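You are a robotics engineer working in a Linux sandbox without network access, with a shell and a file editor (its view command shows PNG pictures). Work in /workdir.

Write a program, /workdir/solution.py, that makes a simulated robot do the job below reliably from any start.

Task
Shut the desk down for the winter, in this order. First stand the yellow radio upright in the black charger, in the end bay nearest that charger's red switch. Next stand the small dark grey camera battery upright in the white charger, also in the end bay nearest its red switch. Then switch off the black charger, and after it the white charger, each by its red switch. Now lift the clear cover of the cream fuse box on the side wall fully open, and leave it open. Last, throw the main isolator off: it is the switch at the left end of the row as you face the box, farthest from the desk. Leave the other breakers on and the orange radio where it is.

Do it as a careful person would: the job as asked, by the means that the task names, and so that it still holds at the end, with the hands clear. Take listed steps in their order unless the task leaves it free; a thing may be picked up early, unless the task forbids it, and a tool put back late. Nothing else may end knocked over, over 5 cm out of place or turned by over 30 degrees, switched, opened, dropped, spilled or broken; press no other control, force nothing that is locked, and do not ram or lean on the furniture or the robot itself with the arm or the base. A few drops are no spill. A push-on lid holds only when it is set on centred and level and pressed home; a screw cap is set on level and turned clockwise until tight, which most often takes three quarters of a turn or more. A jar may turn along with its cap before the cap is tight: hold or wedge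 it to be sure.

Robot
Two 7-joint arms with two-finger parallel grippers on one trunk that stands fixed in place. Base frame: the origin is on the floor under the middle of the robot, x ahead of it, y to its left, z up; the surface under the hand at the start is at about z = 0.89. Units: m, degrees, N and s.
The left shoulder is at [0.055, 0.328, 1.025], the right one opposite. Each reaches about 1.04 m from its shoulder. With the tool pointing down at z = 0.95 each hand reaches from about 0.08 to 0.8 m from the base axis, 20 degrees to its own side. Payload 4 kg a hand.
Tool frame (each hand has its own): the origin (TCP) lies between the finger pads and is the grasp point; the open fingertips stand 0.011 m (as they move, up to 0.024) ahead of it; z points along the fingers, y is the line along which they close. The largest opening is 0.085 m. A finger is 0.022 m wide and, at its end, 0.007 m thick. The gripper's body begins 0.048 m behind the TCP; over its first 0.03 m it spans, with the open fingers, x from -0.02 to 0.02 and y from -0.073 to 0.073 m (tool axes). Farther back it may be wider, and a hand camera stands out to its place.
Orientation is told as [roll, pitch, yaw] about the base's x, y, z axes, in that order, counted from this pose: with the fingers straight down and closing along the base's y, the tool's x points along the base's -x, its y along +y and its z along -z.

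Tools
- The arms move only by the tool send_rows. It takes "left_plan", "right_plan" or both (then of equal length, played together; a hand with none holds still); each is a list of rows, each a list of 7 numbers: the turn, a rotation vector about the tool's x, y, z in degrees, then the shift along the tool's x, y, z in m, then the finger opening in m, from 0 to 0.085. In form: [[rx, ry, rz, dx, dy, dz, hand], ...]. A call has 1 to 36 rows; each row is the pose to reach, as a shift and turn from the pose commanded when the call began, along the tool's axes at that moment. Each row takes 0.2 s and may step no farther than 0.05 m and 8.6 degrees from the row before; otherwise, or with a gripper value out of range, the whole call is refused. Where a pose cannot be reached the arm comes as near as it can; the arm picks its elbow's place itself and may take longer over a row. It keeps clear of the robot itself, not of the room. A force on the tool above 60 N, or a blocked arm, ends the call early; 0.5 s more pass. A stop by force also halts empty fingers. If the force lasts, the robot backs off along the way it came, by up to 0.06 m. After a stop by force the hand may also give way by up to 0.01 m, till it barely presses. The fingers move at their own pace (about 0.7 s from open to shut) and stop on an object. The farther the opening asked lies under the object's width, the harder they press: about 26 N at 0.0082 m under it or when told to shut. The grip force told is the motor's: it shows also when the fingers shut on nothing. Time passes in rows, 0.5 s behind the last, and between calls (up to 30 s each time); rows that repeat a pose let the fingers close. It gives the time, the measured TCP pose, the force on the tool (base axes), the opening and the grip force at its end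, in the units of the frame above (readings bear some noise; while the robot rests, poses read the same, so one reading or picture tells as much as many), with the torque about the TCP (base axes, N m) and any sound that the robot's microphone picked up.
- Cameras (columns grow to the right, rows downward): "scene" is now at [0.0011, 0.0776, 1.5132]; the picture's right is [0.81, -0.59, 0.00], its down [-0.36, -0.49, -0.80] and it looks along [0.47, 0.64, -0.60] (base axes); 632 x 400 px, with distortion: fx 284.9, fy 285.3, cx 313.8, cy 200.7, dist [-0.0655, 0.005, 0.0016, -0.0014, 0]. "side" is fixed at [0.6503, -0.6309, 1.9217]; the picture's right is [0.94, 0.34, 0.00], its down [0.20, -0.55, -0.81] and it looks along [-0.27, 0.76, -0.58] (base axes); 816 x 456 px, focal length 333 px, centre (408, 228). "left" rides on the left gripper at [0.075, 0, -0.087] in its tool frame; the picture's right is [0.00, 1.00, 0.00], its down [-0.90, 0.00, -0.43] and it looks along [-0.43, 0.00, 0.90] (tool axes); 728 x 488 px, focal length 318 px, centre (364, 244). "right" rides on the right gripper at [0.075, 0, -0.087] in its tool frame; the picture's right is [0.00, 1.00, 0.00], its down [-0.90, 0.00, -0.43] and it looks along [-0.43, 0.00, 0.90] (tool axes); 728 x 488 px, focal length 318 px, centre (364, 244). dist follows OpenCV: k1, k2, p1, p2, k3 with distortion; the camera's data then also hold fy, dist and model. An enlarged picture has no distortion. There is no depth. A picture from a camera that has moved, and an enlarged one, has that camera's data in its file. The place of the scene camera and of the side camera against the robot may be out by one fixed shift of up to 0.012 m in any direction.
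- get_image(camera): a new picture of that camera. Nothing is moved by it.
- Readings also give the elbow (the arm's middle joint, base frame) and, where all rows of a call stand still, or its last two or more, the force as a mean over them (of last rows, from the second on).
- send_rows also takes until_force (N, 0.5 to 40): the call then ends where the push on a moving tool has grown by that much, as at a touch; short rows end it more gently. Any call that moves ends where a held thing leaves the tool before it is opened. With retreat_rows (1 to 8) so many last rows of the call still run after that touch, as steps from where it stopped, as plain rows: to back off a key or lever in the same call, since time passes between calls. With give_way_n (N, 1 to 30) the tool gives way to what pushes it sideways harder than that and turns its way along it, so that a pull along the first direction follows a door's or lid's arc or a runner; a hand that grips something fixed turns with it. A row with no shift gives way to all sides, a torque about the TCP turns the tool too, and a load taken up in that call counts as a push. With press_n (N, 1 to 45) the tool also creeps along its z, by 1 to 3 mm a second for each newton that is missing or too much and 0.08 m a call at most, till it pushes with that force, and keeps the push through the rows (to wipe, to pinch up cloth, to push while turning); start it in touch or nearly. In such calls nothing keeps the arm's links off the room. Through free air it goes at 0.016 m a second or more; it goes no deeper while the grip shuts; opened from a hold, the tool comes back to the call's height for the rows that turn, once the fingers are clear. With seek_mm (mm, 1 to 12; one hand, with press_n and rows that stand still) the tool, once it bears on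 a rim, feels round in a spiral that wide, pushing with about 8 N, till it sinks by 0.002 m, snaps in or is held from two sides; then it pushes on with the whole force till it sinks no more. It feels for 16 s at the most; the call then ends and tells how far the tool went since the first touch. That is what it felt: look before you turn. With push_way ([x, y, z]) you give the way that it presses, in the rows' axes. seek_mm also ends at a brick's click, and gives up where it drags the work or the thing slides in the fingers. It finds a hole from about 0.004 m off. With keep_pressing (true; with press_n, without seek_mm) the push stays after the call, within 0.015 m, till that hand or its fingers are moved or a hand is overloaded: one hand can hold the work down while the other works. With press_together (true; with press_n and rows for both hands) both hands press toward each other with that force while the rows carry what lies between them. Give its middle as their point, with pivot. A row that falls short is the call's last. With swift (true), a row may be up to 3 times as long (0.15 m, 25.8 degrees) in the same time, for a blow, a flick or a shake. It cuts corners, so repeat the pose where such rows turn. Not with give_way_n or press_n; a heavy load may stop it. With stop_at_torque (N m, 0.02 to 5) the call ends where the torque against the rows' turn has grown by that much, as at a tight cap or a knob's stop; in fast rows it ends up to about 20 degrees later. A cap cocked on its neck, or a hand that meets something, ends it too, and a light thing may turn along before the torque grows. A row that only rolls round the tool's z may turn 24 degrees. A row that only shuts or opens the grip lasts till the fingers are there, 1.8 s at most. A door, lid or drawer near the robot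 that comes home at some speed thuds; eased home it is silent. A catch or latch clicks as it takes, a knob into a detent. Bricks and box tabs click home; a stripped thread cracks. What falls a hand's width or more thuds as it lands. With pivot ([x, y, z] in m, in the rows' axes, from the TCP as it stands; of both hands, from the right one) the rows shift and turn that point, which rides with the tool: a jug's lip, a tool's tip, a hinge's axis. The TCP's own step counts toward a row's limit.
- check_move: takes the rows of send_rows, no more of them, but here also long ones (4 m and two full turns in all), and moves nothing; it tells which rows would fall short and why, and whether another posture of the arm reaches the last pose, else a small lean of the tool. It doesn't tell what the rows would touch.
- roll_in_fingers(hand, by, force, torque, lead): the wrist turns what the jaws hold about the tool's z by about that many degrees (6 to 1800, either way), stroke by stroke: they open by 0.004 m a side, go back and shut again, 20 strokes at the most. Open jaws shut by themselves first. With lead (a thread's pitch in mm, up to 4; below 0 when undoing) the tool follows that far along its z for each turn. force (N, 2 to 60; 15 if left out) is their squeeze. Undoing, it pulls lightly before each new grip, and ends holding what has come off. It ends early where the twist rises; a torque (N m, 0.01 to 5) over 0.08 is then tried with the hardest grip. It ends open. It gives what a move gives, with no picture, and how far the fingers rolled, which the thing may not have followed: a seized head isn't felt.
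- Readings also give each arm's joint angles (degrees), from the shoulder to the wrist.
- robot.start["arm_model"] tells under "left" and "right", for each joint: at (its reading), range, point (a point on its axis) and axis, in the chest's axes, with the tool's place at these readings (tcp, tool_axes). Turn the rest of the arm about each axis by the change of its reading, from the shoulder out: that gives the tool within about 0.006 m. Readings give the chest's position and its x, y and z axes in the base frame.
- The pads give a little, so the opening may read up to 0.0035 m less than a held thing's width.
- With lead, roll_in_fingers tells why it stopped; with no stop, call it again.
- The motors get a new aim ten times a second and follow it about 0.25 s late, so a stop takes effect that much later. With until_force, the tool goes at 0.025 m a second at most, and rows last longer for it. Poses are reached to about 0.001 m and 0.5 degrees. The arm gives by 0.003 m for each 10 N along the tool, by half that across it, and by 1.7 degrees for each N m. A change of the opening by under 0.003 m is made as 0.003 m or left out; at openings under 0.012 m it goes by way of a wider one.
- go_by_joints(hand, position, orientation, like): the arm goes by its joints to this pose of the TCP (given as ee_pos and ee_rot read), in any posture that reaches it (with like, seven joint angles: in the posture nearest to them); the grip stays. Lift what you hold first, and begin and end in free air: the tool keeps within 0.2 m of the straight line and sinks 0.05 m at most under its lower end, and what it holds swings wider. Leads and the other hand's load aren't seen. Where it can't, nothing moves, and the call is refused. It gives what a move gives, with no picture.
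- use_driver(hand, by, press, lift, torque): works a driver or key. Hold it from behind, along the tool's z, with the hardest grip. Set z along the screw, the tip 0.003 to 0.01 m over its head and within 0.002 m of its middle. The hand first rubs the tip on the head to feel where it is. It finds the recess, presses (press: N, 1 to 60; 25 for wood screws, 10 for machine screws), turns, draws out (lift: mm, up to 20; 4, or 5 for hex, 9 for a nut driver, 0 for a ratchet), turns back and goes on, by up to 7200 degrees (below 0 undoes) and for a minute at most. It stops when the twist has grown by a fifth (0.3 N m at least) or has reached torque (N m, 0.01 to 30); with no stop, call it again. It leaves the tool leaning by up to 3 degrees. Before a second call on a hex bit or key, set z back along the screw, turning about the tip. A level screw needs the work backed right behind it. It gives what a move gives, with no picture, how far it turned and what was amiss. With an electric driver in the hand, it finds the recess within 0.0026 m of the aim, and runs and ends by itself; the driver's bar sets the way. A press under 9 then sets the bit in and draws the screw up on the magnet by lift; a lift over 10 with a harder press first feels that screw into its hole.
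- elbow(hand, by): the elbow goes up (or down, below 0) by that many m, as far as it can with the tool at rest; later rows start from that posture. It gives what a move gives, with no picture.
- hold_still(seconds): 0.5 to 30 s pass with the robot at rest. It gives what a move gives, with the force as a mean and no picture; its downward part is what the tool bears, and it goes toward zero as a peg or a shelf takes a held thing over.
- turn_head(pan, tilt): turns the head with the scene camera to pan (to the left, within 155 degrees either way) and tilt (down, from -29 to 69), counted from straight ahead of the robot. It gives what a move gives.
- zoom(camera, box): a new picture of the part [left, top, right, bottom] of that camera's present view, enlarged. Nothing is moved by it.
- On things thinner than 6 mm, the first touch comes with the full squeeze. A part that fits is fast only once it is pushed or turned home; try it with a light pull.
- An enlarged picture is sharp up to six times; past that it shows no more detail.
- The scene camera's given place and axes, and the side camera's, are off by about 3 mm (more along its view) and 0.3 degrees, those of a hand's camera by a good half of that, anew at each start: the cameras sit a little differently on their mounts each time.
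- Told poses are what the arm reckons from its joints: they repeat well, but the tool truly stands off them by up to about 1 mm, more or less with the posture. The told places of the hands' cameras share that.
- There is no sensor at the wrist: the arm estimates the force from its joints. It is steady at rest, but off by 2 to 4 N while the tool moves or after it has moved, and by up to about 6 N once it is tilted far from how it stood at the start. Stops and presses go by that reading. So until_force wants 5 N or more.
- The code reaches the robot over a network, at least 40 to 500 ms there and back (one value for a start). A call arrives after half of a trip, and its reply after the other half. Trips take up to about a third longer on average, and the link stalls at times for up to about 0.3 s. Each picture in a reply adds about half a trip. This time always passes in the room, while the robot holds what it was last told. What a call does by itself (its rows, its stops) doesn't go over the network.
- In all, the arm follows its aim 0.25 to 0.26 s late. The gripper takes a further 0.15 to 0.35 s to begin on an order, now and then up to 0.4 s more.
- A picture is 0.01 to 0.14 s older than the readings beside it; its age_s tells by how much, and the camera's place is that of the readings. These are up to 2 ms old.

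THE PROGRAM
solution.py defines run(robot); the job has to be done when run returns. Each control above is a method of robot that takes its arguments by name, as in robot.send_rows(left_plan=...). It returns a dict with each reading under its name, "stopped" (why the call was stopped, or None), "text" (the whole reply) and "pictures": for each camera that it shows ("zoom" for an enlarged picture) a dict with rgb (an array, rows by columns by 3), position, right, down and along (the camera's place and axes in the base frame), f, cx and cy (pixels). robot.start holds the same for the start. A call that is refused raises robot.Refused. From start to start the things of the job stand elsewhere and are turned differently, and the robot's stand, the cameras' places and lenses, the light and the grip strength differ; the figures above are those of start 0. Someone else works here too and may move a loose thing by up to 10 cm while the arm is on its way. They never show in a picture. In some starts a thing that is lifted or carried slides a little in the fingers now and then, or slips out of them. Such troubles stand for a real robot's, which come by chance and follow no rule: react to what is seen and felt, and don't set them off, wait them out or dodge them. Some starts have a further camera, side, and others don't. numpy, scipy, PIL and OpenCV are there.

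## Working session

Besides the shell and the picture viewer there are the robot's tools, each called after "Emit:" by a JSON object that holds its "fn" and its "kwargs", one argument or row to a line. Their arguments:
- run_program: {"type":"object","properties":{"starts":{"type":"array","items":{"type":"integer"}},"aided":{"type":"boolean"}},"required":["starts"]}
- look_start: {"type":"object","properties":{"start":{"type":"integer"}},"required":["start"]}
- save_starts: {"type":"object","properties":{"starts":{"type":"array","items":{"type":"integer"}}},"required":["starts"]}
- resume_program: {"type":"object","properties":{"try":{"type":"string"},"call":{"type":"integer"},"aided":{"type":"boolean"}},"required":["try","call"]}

Start 0 reads:
clock: 0.0
left_ee_pos: [0.3737, 0.3357, 1.1296]
left_ee_rot: [-0.1, -0.1, 0.0]
left_contact_force: [0.0, 0.0, 0.0]
left_moment: [0.0, 0.0, 0.0]
left_gripper_width: 0.0852
left_grip_force: 0.0
left_joint angles: [-106.6, -14.6, -83.4, 89.8, -14.6, 91.9, -157.1]
left_elbow: [0.082, 0.2191, 1.4301]
right_ee_pos: [0.3742, -0.335, 1.1292]
right_ee_rot: [0.0, -0.1, 0.1]
right_contact_force: [0.0, 0.0, 0.0]
right_moment: [0.0, 0.0, 0.0]
right_gripper_width: 0.0852
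right_grip_force: 0.2
right_joint angles: [-109.7, -22.0, -76.3, 89.9, -21.5, 95.1, -147.6]
right_elbow: [0.1049, -0.173, 1.413]
chest position: [-0.0001, -0.0002, 1.0248]
chest axes: [[1.0, 0.0, 0.0], [0.0, 1.0, 0.0], [0.0, 0.0, 1.0]]
head pan, tilt: [53.7, 37.1]
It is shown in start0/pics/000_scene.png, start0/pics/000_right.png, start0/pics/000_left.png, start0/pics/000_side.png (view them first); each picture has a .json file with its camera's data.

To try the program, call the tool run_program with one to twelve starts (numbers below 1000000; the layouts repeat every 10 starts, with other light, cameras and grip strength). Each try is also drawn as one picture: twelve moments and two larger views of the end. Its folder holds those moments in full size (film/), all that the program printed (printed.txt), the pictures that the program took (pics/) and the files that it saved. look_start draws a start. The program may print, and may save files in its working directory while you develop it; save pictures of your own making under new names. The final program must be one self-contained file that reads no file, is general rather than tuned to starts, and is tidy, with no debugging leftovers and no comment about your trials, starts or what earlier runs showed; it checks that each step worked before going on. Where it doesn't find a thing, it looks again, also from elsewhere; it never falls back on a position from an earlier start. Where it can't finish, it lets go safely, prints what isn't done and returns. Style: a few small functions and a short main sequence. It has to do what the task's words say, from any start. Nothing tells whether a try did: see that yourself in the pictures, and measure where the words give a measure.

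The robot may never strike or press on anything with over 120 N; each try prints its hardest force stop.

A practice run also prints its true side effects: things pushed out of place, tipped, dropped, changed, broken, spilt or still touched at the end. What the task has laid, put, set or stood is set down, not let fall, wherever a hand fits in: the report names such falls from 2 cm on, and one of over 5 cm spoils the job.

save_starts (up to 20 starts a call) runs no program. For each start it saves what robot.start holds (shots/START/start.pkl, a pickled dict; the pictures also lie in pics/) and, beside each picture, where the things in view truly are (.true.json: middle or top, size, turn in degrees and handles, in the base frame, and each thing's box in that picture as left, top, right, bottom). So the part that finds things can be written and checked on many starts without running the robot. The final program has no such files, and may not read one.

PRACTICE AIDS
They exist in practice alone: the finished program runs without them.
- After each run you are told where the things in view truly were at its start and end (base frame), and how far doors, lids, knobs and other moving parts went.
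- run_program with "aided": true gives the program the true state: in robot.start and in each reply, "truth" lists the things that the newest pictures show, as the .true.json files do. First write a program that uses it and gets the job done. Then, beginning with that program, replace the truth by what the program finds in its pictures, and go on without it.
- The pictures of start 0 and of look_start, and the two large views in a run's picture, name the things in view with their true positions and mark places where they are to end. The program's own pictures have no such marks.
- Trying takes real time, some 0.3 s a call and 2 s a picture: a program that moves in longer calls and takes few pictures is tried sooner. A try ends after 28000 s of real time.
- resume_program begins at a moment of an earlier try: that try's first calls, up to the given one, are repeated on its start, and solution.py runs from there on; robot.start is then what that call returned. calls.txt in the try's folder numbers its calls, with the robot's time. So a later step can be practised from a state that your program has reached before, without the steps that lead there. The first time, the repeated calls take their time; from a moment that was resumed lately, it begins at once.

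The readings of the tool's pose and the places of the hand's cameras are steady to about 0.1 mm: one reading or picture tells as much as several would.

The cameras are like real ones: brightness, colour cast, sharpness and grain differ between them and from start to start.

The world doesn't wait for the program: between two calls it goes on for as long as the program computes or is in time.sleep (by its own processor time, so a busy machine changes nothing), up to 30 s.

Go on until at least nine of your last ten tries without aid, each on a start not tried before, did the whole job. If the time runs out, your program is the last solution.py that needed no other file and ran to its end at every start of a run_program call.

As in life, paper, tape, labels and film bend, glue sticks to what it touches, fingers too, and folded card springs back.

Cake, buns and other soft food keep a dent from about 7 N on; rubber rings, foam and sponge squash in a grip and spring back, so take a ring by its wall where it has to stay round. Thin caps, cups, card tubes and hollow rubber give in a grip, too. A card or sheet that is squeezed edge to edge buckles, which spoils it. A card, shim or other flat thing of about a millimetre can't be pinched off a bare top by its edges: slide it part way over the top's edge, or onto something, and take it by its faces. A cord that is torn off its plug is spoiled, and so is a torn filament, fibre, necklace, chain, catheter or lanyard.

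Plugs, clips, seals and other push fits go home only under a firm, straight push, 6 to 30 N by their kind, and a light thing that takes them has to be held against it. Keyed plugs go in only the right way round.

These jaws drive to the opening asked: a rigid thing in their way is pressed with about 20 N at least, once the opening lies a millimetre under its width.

```bash
cd /workdir; ls -laR . | head -50; cat start0/pics/*.json; nproc; free -g; python3 -V
```

```text
.:
total 16
drwxr-xr-x  4 agent agent 4096 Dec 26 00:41 .
drwxr-xr-x 22 root  root  4096 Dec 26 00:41 ..
drwxr-xr-x  2 agent agent 4096 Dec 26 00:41 pics
drwxr-xr-x  3 agent agent 4096 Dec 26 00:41 start0

./pics:
total 8
drwxr-xr-x 2 agent agent 4096 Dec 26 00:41 .
drwxr-xr-x 4 agent agent 4096 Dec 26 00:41 ..

./start0:
total 12
drwxr-xr-x 3 agent agent 4096 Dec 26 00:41 .
drwxr-xr-x 4 agent agent 4096 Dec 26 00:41 ..
drwxr-xr-x 2 agent agent 4096 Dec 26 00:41 pics

./start0/pics:
total 1972
drwxr-xr-x 2 agent agent   4096 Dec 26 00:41 .
drwxr-xr-x 3 agent agent   4096 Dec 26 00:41 ..
-rw-r--r-- 1 agent agent    195 Jan  1  1970 000_left.json
-rw-r--r-- 1 agent agent 524837 Jan  1  1970 000_left.png
-rw-r--r-- 1 agent agent    195 Jan  1  1970 000_right.json
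-rw-r--r-- 1 agent agent 512301 Jan  1  1970 000_right.png
-rw-r--r-- 1 agent agent    276 Jan  1  1970 000_scene.json
-rw-r--r-- 1 agent agent 372048 Jan  1  1970 000_scene.png
-rw-r--r-- 1 agent agent    197 Jan  1  1970 000_side.json
-rw-r--r-- 1 agent agent 576598 Jan  1  1970 000_side.png
{"position": [0.299, 0.3356, 1.2171], "right": [0.0017, 1.0, -0.0011], "down": [0.9021, -0.001, 0.4315], "along": [0.4315, -0.0018, -0.9021], "f": 318.1, "cx": 364.0, "cy": 244.0, "age_s": 0.042}{"position": [0.2975, -0.3349, 1.2165], "right": [0.0009, 1.0, -0.0], "down": [0.9018, -0.0007, 0.4322], "along": [0.4322, -0.0004, -0.9018], "f": 318.1, "cx": 364.0, "cy": 244.0, "age_s": 0.031}{"position": [0.0011, 0.0776, 1.5132], "right": [0.8056, -0.5925, 0.0], "down": [-0.3575, -0.4861, -0.7975], "along": [0.4725, 0.6424, -0.6034], "f": 284.9, "cx": 313.8, "cy": 200.7, "fy": 285.3, "dist": [-0.0655, 0.005, 0.0016, -0.0014, 0], "model": "radial", "age_s": 0.031}{"position": [0.6503, -0.6309, 1.9217], "right": [0.9414, 0.3373, 0.0], "down": [0.1971, -0.5501, -0.8115], "along": [-0.2737, 0.7639, -0.5844], "f": 332.6, "cx": 408.0, "cy": 228.0, "age_s": 0.11}2
               total        used        free      shared  buff/cache   available
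Mem:               3           0           3           0           0           3
Swap:              0           0           0
Python 3.13.15
```

View /workdir/start0/pics/000_scene.png

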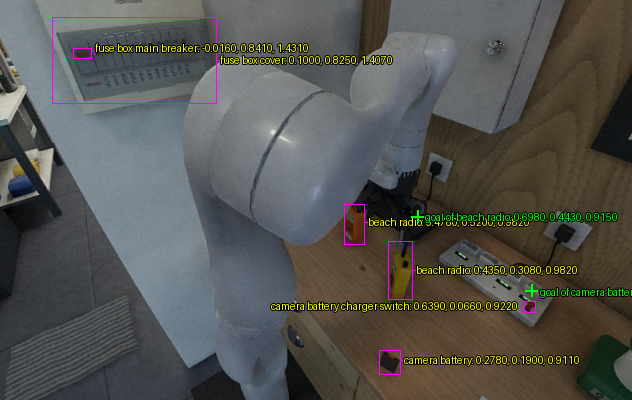

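View /workdir/start0/pics/000_side.png

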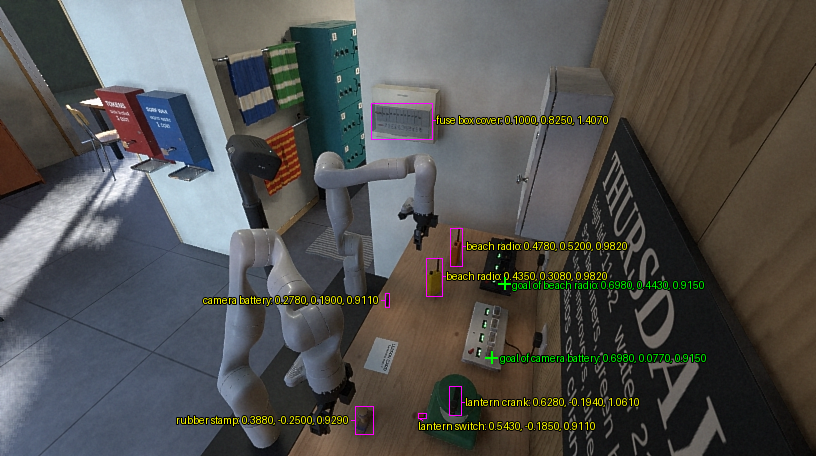

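View /workdir/start0/pics/000_left.png

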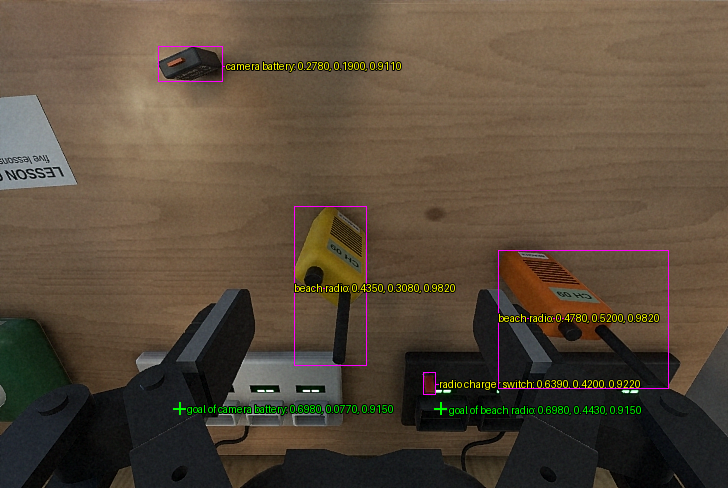

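View /workdir/start0/pics/000_right.png

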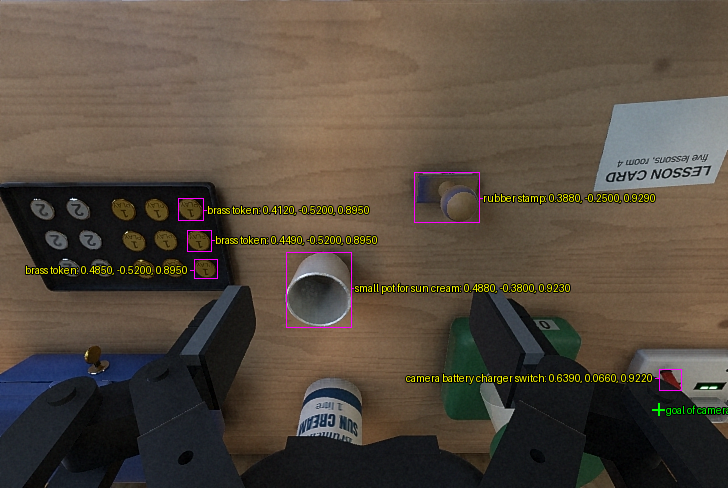

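Emit:
{"fn": "save_starts", "kwargs": {
  "starts": [0,1,2,3,4,5,6,7,8,9,10,11,12,13,14,15,16,17,18,19]
}}

```text
shots/0: start.pkl, pics/000_scene.true.json, pics/000_right.true.json, pics/000_left.true.json, pics/000_side.true.json
shots/1: start.pkl, pics/000_scene.true.json, pics/000_right.true.json, pics/000_left.true.json, pics/000_side.true.json
shots/2: start.pkl, pics/000_scene.true.json, pics/000_right.true.json, pics/000_left.true.json, pics/000_side.true.json
shots/3: start.pkl, pics/000_scene.true.json, pics/000_right.true.json, pics/000_left.true.json, pics/000_side.true.json
shots/4: start.pkl, pics/000_scene.true.json, pics/000_right.true.json, pics/000_left.true.json, pics/000_side.true.json
shots/5: start.pkl, pics/000_scene.true.json, pics/000_right.true.json, pics/000_left.true.json, pics/000_side.true.json
shots/6: start.pkl, pics/000_scene.true.json, pics/000_right.true.json, pics/000_left.true.json, pics/000_side.true.json
shots/7: start.pkl, pics/000_scene.true.json, pics/000_right.true.json, pics/000_left.true.json, pics/000_side.true.json
shots/8: start.pkl, pics/000_scene.true.json, pics/000_right.true.json, pics/000_left.true.json, pics/000_side.true.json
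shots/9: start.pkl, pics/000_scene.true.json, pics/000_right.true.json, pics/000_left.true.json, pics/000_side.true.json
shots/10: start.pkl, pics/000_scene.true.json, pics/000_right.true.json, pics/000_left.true.json, pics/000_side.true.json
shots/11: start.pkl, pics/000_scene.true.json, pics/000_right.true.json, pics/000_left.true.json, pics/000_side.true.json
shots/12: start.pkl, pics/000_scene.true.json, pics/000_right.true.json, pics/000_left.true.json, pics/000_side.true.json
shots/13: start.pkl, pics/000_scene.true.json, pics/000_right.true.json, pics/000_left.true.json, pics/000_side.true.json
shots/14: start.pkl, pics/000_scene.true.json, pics/000_right.true.json, pics/000_left.true.json, pics/000_side.true.json
shots/15: start.pkl, pics/000_scene.true.json, pics/000_right.true.json, pics/000_left.true.json, pics/000_side.true.json
shots/16: start.pkl, pics/000_scene.true.json, pics/000_right.true.json, pics/000_left.true.json, pics/000_side.true.json
shots/17: start.pkl, pics/000_scene.true.json, pics/000_right.true.json, pics/000_left.true.json, pics/000_side.true.json
shots/18: start.pkl, pics/000_scene.true.json, pics/000_right.true.json, pics/000_left.true.json, pics/000_side.true.json
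shots/19: start.pkl, pics/000_scene.true.json, pics/000_right.true.json, pics/000_left.true.json, pics/000_side.true.json
```

```bash
cd /workdir; ls -R shots/0; for c in scene left right side; do echo == $c; cat shots/0/pics/000_$c.true.json; echo; done; python3 -c "
import pickle,numpy as np
s=pickle.load(open('shots/0/start.pkl','rb'))
for k,v in s.items():
    if k=='pictures':
        for c,p in v.items(): print(c,{a:(b.shape if hasattr(b,'shape') and a=='rgb' else b) for a,b in p.items()})
    else: print(k,':',v)
"; pip list 2>/dev/null
```

```text
shots/0:
pics
start.pkl

shots/0/pics:
000_left.json
000_left.png
000_left.true.json
000_right.json
000_right.png
000_right.true.json
000_scene.json
000_scene.png
000_scene.true.json
000_side.json
000_side.png
000_side.true.json
== scene
{"time_s": 0.0, "things": [{"name": "beach radio", "centre": [0.435, 0.308, 0.982], "size": [0.056, 0.034, 0.184], "yaw": -131.0, "tilt": 0, "foot_top_z": [0.89, 1.074], "box": [388, 241, 412, 299]}, {"name": "radio charger slot four", "top": [0.698, 0.443, 0.915], "size": [0.061, 0.039], "yaw": -90.0}, {"name": "camera battery", "centre": [0.278, 0.19, 0.911], "size": [0.034, 0.013, 0.042], "yaw": 109.0, "tilt": 0, "foot_top_z": [0.89, 0.932], "box": [379, 350, 400, 374]}, {"name": "camera battery charger slot four", "top": [0.698, 0.077, 0.915], "size": [0.039, 0.018], "yaw": -90.0}, {"name": "radio charger switch", "centre": [0.639, 0.42, 0.922], "handles": [[0.643, 0.42, 0.93]], "moves": "turns", "axis": [0.0, 1.0, 0.0], "pivot": [0.634, 0.42, 0.912], "now": 50.0, "shut_open": [0.0, 50.0]}, {"name": "camera battery charger switch", "centre": [0.639, 0.066, 0.922], "handles": [[0.643, 0.066, 0.93]], "moves": "turns", "axis": [0.0, 1.0, 0.0], "pivot": [0.634, 0.066, 0.912], "now": 50.0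, "shut_open": [0.0, 50.0], "box": [524, 301, 535, 312]}, {"name": "fuse box cover", "centre": [0.1, 0.825, 1.407], "handles": [[0.1, 0.811, 1.345]], "moves": "turns", "axis": [-1.0, 0.0, 0.0], "pivot": [0.1, 0.863, 1.473], "now": -0.0, "shut_open": [0.0, 100.0], "box": [52, 17, 216, 103]}, {"name": "fuse box main breaker", "centre": [-0.016, 0.841, 1.431], "handles": [[-0.016, 0.833, 1.435]], "moves": "turns", "axis": [-1.0, 0.0, 0.0], "pivot": [-0.016, 0.857, 1.422], "now": 28.0, "shut_open": [-28.0, 28.0], "box": [73, 48, 91, 58]}, {"name": "rubber stamp", "centre": [0.388, -0.25, 0.929], "size": [0.062, 0.032, 0.078], "yaw": -90.0, "tilt": 0, "foot_top_z": [0.89, 0.968], "handles": [[0.388, -0.25, 0.951]]}, {"name": "small pot for sun cream", "centre": [0.488, -0.38, 0.923], "size": [0.066, 0.063, 0.066], "yaw": 61.0, "tilt": 0, "foot_top_z": [0.89, 0.956]}, {"name": "beach radio", "centre": [0.478, 0.52, 0.982], "size": [0.056, 0.034, 0.184], "yaw": -95.0, "tilt": 0, "foot_top_z": [0.89, 1.074], "box": [344, 204, 364, 244]}, {"name": "lantern crank", "centre": [0.628, -0.194, 1.061], "handles": [[0.628, -0.21, 1.075]], "moves": "turns", "axis": [0.0, 0.0, -1.0], "pivot": [0.628, -0.15, 1.035], "now": 0.0, "shut_open": [0.0, 360.0]}, {"name": "brass token", "centre": [0.412, -0.52, 0.895], "size": [0.025, 0.025, 0.002], "yaw": -91.0, "tilt": 0, "foot_top_z": [0.894, 0.896]}, {"name": "brass token", "centre": [0.449, -0.52, 0.895], "size": [0.025, 0.025, 0.002], "yaw": -88.0, "tilt": 0, "foot_top_z": [0.894, 0.896]}, {"name": "lantern switch", "centre": [0.543, -0.185, 0.911], "handles": [[0.535, -0.185, 0.908]], "moves": "turns", "axis": [0.0, 1.0, 0.0], "pivot": [0.553, -0.185, 0.916], "now": -0.0, "shut_open": [0.0, 50.0]}, {"name": "brass token", "centre": [0.485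, -0.52, 0.895], "size": [0.025, 0.025, 0.002], "yaw": -94.0, "tilt": 0, "foot_top_z": [0.894, 0.896]}]}
== left
{"time_s": 0.0, "things": [{"name": "beach radio", "centre": [0.435, 0.308, 0.982], "size": [0.056, 0.034, 0.184], "yaw": -131.0, "tilt": 0, "foot_top_z": [0.89, 1.074], "box": [294, 206, 366, 365]}, {"name": "radio charger slot four", "top": [0.698, 0.443, 0.915], "size": [0.061, 0.039], "yaw": -90.0}, {"name": "camera battery", "centre": [0.278, 0.19, 0.911], "size": [0.034, 0.013, 0.042], "yaw": 109.0, "tilt": 0, "foot_top_z": [0.89, 0.932], "box": [158, 46, 222, 81]}, {"name": "camera battery charger slot four", "top": [0.698, 0.077, 0.915], "size": [0.039, 0.018], "yaw": -90.0}, {"name": "radio charger switch", "centre": [0.639, 0.42, 0.922], "handles": [[0.643, 0.42, 0.93]], "moves": "turns", "axis": [0.0, 1.0, 0.0], "pivot": [0.634, 0.42, 0.912], "now": 50.0, "shut_open": [0.0, 50.0], "box": [423, 372, 435, 394]}, {"name": "camera battery charger switch", "centre": [0.639, 0.066, 0.922], "handles": [[0.643, 0.066, 0.93]], "moves": "turns", "axis": [0.0, 1.0, 0.0], "pivot": [0.634, 0.066, 0.912], "now": 50.0, "shut_open": [0.0, 50.0]}, {"name": "fuse box cover", "centre": [0.1, 0.825, 1.407], "handles": [[0.1, 0.811, 1.345]], "moves": "turns", "axis": [-1.0, 0.0, 0.0], "pivot": [0.1, 0.863, 1.473], "now": -0.0, "shut_open": [0.0, 100.0]}, {"name": "fuse box main breaker", "centre": [-0.016, 0.841, 1.431], "handles": [[-0.016, 0.833, 1.435]], "moves": "turns", "axis": [-1.0, 0.0, 0.0], "pivot": [-0.016, 0.857, 1.422], "now": 28.0, "shut_open": [-28.0, 28.0]}, {"name": "rubber stamp", "centre": [0.388, -0.25, 0.929], "size": [0.062, 0.032, 0.078], "yaw": -90.0, "tilt": 0, "foot_top_z": [0.89, 0.968], "handles": [[0.388, -0.25, 0.951]]}, {"name": "small pot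 for sun cream", "centre": [0.488, -0.38, 0.923], "size": [0.066, 0.063, 0.066], "yaw": 61.0, "tilt": 0, "foot_top_z": [0.89, 0.956]}, {"name": "beach radio", "centre": [0.478, 0.52, 0.982], "size": [0.056, 0.034, 0.184], "yaw": -95.0, "tilt": 0, "foot_top_z": [0.89, 1.074], "box": [498, 250, 668, 388]}, {"name": "lantern crank", "centre": [0.628, -0.194, 1.061], "handles": [[0.628, -0.21, 1.075]], "moves": "turns", "axis": [0.0, 0.0, -1.0], "pivot": [0.628, -0.15, 1.035], "now": 0.0, "shut_open": [0.0, 360.0]}, {"name": "brass token", "centre": [0.412, -0.52, 0.895], "size": [0.025, 0.025, 0.002], "yaw": -91.0, "tilt": 0, "foot_top_z": [0.894, 0.896]}, {"name": "brass token", "centre": [0.449, -0.52, 0.895], "size": [0.025, 0.025, 0.002], "yaw": -88.0, "tilt": 0, "foot_top_z": [0.894, 0.896]}, {"name": "lantern switch", "centre": [0.543, -0.185, 0.911], "handles": [[0.535, -0.185, 0.908]], "moves": "turns", "axis": [0.0, 1.0, 0.0], "pivot": [0.553, -0.185, 0.916], "now": -0.0, "shut_open": [0.0, 50.0]}, {"name": "brass token", "centre": [0.485, -0.52, 0.895], "size": [0.025, 0.025, 0.002], "yaw": -94.0, "tilt": 0, "foot_top_z": [0.894, 0.896]}]}
== right
{"time_s": 0.0, "things": [{"name": "beach radio", "centre": [0.435, 0.308, 0.982], "size": [0.056, 0.034, 0.184], "yaw": -131.0, "tilt": 0, "foot_top_z": [0.89, 1.074]}, {"name": "radio charger slot four", "top": [0.698, 0.443, 0.915], "size": [0.061, 0.039], "yaw": -90.0}, {"name": "camera battery", "centre": [0.278, 0.19, 0.911], "size": [0.034, 0.013, 0.042], "yaw": 109.0, "tilt": 0, "foot_top_z": [0.89, 0.932]}, {"name": "camera battery charger slot four", "top": [0.698, 0.077, 0.915], "size": [0.039, 0.018], "yaw": -90.0}, {"name": "radio charger switch", "centre": [0.639, 0.42, 0.922], "handles": [[0.643, 0.42, 0.93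]], "moves": "turns", "axis": [0.0, 1.0, 0.0], "pivot": [0.634, 0.42, 0.912], "now": 50.0, "shut_open": [0.0, 50.0]}, {"name": "camera battery charger switch", "centre": [0.639, 0.066, 0.922], "handles": [[0.643, 0.066, 0.93]], "moves": "turns", "axis": [0.0, 1.0, 0.0], "pivot": [0.634, 0.066, 0.912], "now": 50.0, "shut_open": [0.0, 50.0], "box": [659, 369, 681, 390]}, {"name": "fuse box cover", "centre": [0.1, 0.825, 1.407], "handles": [[0.1, 0.811, 1.345]], "moves": "turns", "axis": [-1.0, 0.0, 0.0], "pivot": [0.1, 0.863, 1.473], "now": -0.0, "shut_open": [0.0, 100.0]}, {"name": "fuse box main breaker", "centre": [-0.016, 0.841, 1.431], "handles": [[-0.016, 0.833, 1.435]], "moves": "turns", "axis": [-1.0, 0.0, 0.0], "pivot": [-0.016, 0.857, 1.422], "now": 28.0, "shut_open": [-28.0, 28.0]}, {"name": "rubber stamp", "centre": [0.388, -0.25, 0.929], "size": [0.062, 0.032, 0.078], "yaw": -90.0, "tilt": 0, "foot_top_z": [0.89, 0.968], "handles": [[0.388, -0.25, 0.951]], "box": [414, 172, 479, 222]}, {"name": "small pot for sun cream", "centre": [0.488, -0.38, 0.923], "size": [0.066, 0.063, 0.066], "yaw": 61.0, "tilt": 0, "foot_top_z": [0.89, 0.956], "box": [286, 252, 351, 327]}, {"name": "beach radio", "centre": [0.478, 0.52, 0.982], "size": [0.056, 0.034, 0.184], "yaw": -95.0, "tilt": 0, "foot_top_z": [0.89, 1.074]}, {"name": "lantern crank", "centre": [0.628, -0.194, 1.061], "handles": [[0.628, -0.21, 1.075]], "moves": "turns", "axis": [0.0, 0.0, -1.0], "pivot": [0.628, -0.15, 1.035], "now": 0.0, "shut_open": [0.0, 360.0]}, {"name": "brass token", "centre": [0.412, -0.52, 0.895], "size": [0.025, 0.025, 0.002], "yaw": -91.0, "tilt": 0, "foot_top_z": [0.894, 0.896], "box": [178, 198, 203, 220]}, {"name": "brass token", "centre": [0.449, -0.52, 0.895], "size": [0.025, 0.025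, 0.002], "yaw": -88.0, "tilt": 0, "foot_top_z": [0.894, 0.896], "box": [187, 230, 211, 251]}, {"name": "lantern switch", "centre": [0.543, -0.185, 0.911], "handles": [[0.535, -0.185, 0.908]], "moves": "turns", "axis": [0.0, 1.0, 0.0], "pivot": [0.553, -0.185, 0.916], "now": -0.0, "shut_open": [0.0, 50.0]}, {"name": "brass token", "centre": [0.485, -0.52, 0.895], "size": [0.025, 0.025, 0.002], "yaw": -94.0, "tilt": 0, "foot_top_z": [0.894, 0.896], "box": [194, 259, 217, 278]}]}
== side
{"time_s": 0.0, "things": [{"name": "beach radio", "centre": [0.435, 0.308, 0.982], "size": [0.056, 0.034, 0.184], "yaw": -131.0, "tilt": 0, "foot_top_z": [0.89, 1.074], "box": [426, 258, 442, 296]}, {"name": "radio charger slot four", "top": [0.698, 0.443, 0.915], "size": [0.061, 0.039], "yaw": -90.0}, {"name": "camera battery", "centre": [0.278, 0.19, 0.911], "size": [0.034, 0.013, 0.042], "yaw": 109.0, "tilt": 0, "foot_top_z": [0.89, 0.932], "box": [385, 293, 389, 307]}, {"name": "camera battery charger slot four", "top": [0.698, 0.077, 0.915], "size": [0.039, 0.018], "yaw": -90.0}, {"name": "radio charger switch", "centre": [0.639, 0.42, 0.922], "handles": [[0.643, 0.42, 0.93]], "moves": "turns", "axis": [0.0, 1.0, 0.0], "pivot": [0.634, 0.42, 0.912], "now": 50.0, "shut_open": [0.0, 50.0]}, {"name": "camera battery charger switch", "centre": [0.639, 0.066, 0.922], "handles": [[0.643, 0.066, 0.93]], "moves": "turns", "axis": [0.0, 1.0, 0.0], "pivot": [0.634, 0.066, 0.912], "now": 50.0, "shut_open": [0.0, 50.0]}, {"name": "fuse box cover", "centre": [0.1, 0.825, 1.407], "handles": [[0.1, 0.811, 1.345]], "moves": "turns", "axis": [-1.0, 0.0, 0.0], "pivot": [0.1, 0.863, 1.473], "now": -0.0, "shut_open": [0.0, 100.0], "box": [371, 103, 432, 139]}, {"name": "fuse box main breaker", "centre":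 [-0.016, 0.841, 1.431], "handles": [[-0.016, 0.833, 1.435]], "moves": "turns", "axis": [-1.0, 0.0, 0.0], "pivot": [-0.016, 0.857, 1.422], "now": 28.0, "shut_open": [-28.0, 28.0]}, {"name": "rubber stamp", "centre": [0.388, -0.25, 0.929], "size": [0.062, 0.032, 0.078], "yaw": -90.0, "tilt": 0, "foot_top_z": [0.89, 0.968], "handles": [[0.388, -0.25, 0.951]], "box": [355, 406, 373, 434]}, {"name": "small pot for sun cream", "centre": [0.488, -0.38, 0.923], "size": [0.066, 0.063, 0.066], "yaw": 61.0, "tilt": 0, "foot_top_z": [0.89, 0.956]}, {"name": "beach radio", "centre": [0.478, 0.52, 0.982], "size": [0.056, 0.034, 0.184], "yaw": -95.0, "tilt": 0, "foot_top_z": [0.89, 1.074], "box": [450, 228, 462, 266]}, {"name": "lantern crank", "centre": [0.628, -0.194, 1.061], "handles": [[0.628, -0.21, 1.075]], "moves": "turns", "axis": [0.0, 0.0, -1.0], "pivot": [0.628, -0.15, 1.035], "now": 0.0, "shut_open": [0.0, 360.0], "box": [449, 386, 461, 415]}, {"name": "brass token", "centre": [0.412, -0.52, 0.895], "size": [0.025, 0.025, 0.002], "yaw": -91.0, "tilt": 0, "foot_top_z": [0.894, 0.896]}, {"name": "brass token", "centre": [0.449, -0.52, 0.895], "size": [0.025, 0.025, 0.002], "yaw": -88.0, "tilt": 0, "foot_top_z": [0.894, 0.896]}, {"name": "lantern switch", "centre": [0.543, -0.185, 0.911], "handles": [[0.535, -0.185, 0.908]], "moves": "turns", "axis": [0.0, 1.0, 0.0], "pivot": [0.553, -0.185, 0.916], "now": -0.0, "shut_open": [0.0, 50.0], "box": [418, 413, 426, 418]}, {"name": "brass token", "centre": [0.485, -0.52, 0.895], "size": [0.025, 0.025, 0.002], "yaw": -94.0, "tilt": 0, "foot_top_z": [0.894, 0.896]}]}
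stopped : None
text : clock: 0.0
left_ee_pos: [0.3737, 0.3357, 1.1296]
left_ee_rot: [-0.1, -0.1, 0.0]
left_contact_force: [0.0, 0.0, 0.0]
left_moment: [0.0, 0.0, 0.0]
left_gripper_width: 0.0852
left_grip_force: 0.0
left_joint angles: [-106.6, -14.6, -83.4, 89.8, -14.6, 91.9, -157.1]
left_elbow: [0.082, 0.2191, 1.4301]
right_ee_pos: [0.3742, -0.335, 1.1292]
right_ee_rot: [0.0, -0.1, 0.1]
right_contact_force: [0.0, 0.0, 0.0]
right_moment: [0.0, 0.0, 0.0]
right_gripper_width: 0.0852
right_grip_force: 0.2
right_joint angles: [-109.7, -22.0, -76.3, 89.9, -21.5, 95.1, -147.6]
right_elbow: [0.1049, -0.173, 1.413]
chest position: [-0.0001, -0.0002, 1.0248]
chest axes: [[1.0, 0.0, 0.0], [0.0, 1.0, 0.0], [0.0, 0.0, 1.0]]
head pan, tilt: [53.7, 37.1]
clock : 0.0
left_ee_pos : [0.3737, 0.3357, 1.1296]
left_ee_rot : [-0.1, -0.1, 0.0]
left_contact_force : [0.0, 0.0, 0.0]
left_moment : [0.0, 0.0, 0.0]
left_gripper_width : 0.0852
left_grip_force : 0.0
left_joint angles : [-106.6, -14.6, -83.4, 89.8, -14.6, 91.9, -157.1]
left_elbow : [0.082, 0.2191, 1.4301]
right_ee_pos : [0.3742, -0.335, 1.1292]
right_ee_rot : [0.0, -0.1, 0.1]
right_contact_force : [0.0, 0.0, 0.0]
right_moment : [0.0, 0.0, 0.0]
right_gripper_width : 0.0852
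right_grip_force : 0.2
right_joint angles : [-109.7, -22.0, -76.3, 89.9, -21.5, 95.1, -147.6]
right_elbow : [0.1049, -0.173, 1.413]
chest position : [-0.0001, -0.0002, 1.0248]
chest axes : [[1.0, 0.0, 0.0], [0.0, 1.0, 0.0], [0.0, 0.0, 1.0]]
head pan, tilt : [53.7, 37.1]
scene {'position': array([1.1000e-03, 7.7600e-02, 1.5132e+00]), 'right': array([ 0.8056, -0.5925,  0.    ]), 'down': array([-0.3575, -0.4861, -0.7975]), 'along': array([ 0.4725,  0.6424, -0.6034]), 'f': 284.9, 'cx': 313.8, 'cy': 200.7, 'fy': 285.3, 'dist': array([-0.0655,  0.005 ,  0.0016, -0.0014,  0.    ]), 'model': 'radial', 'age_s': 0.031, 'rgb': (400, 632, 3)}
right {'position': array([ 0.2975, -0.3349,  1.2165]), 'right': array([ 9.e-04,  1.e+00, -0.e+00]), 'down': array([ 9.018e-01, -7.000e-04,  4.322e-01]), 'along': array([ 4.322e-01, -4.000e-04, -9.018e-01]), 'f': 318.1, 'cx': 364.0, 'cy': 244.0, 'age_s': 0.031, 'rgb': (488, 728, 3)}
left {'position': array([0.299 , 0.3356, 1.2171]), 'right': array([ 0.0017,  1.    , -0.0011]), 'down': array([ 0.9021, -0.001 ,  0.4315]), 'along': array([ 0.4315, -0.0018, -0.9021]), 'f': 318.1, 'cx': 364.0, 'cy': 244.0, 'age_s': 0.042, 'rgb': (488, 728, 3)}
side {'position': array([ 0.6503, -0.6309,  1.9217]), 'right': array([0.9414, 0.3373, 0.    ]), 'down': array([ 0.1971, -0.5501, -0.8115]), 'along': array([-0.2737,  0.7639, -0.5844]), 'f': 332.6, 'cx': 408.0, 'cy': 228.0, 'age_s': 0.11, 'rgb': (456, 816, 3)}
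arm_model : {'left': {'at': [-106.62, -14.59, -83.37, 89.76, -14.58, 91.86, -157.06], 'range': [[-175.0, 175.0], [-126.0, 126.0], [-175.0, 175.0], [2.0, 145.0], [-175.0, 175.0], [-117.0, 117.0], [-175.0, 175.0]], 'point': [[0.06, 0.33, -0.1284], [0.0549, 0.3285, 0.0], [0.0639, 0.2758, 0.2036], [0.0815, 0.2194, 0.4056], [0.2758, 0.295, 0.4109], [0.3733, 0.3362, 0.4144], [0.3736, 0.3359, 0.247]], 'axis': [[0.0, 0.0, -1.0], [-0.9582, -0.286, 0.0], [0.072, -0.2414, 0.9677], [-0.3855, 0.8881, 0.2503], [0.9202, 0.39, 0.0332], [-0.3902, 0.9207, -0.0013], [0.0011, -0.0009, -1.0]], 'slides': [False, False, False, False, False, False, False], 'tcp': [0.3737, 0.3357, 0.1049], 'tool_axes': [[-1.0, -0.0004, -0.0011], [-0.0004, 1.0, -0.0009], [0.0011, -0.0009, -1.0]]}, 'right': {'at': [-109.69, -22.0, -76.33, 89.87, -21.51, 95.13, -147.58], 'range': [[-175.0, 175.0], [-126.0, 126.0], [-175.0, 175.0], [2.0, 145.0], [-175.0, 175.0], [-117.0, 117.0], [-175.0, 175.0]], 'point': [[0.06, -0.33, -0.1284], [0.0549, -0.3282, 0.0], [0.0755, -0.2518, 0.1951], [0.1054, -0.1727, 0.3878], [0.2841, -0.2789, 0.4044], [0.3733, -0.3352, 0.414], [0.3737, -0.335, 0.2465]], 'axis': [[0.0, 0.0, 1.0], [0.9415, -0.337, 0.0], [-0.1263, -0.3527, -0.9272], [0.5261, 0.7685, -0.364], [-0.8413, 0.533, -0.0907], [0.5351, 0.8448, 0.0012], [-0.0017, -0.0004, 1.0]], 'slides': [False, False, False, False, False, False, False], 'tcp': [0.3739, -0.335, 0.1045], 'tool_axes': [[-1.0, -0.0011, -0.0017], [-0.0011, 1.0, 0.0004], [0.0017, 0.0004, -1.0]]}}
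```

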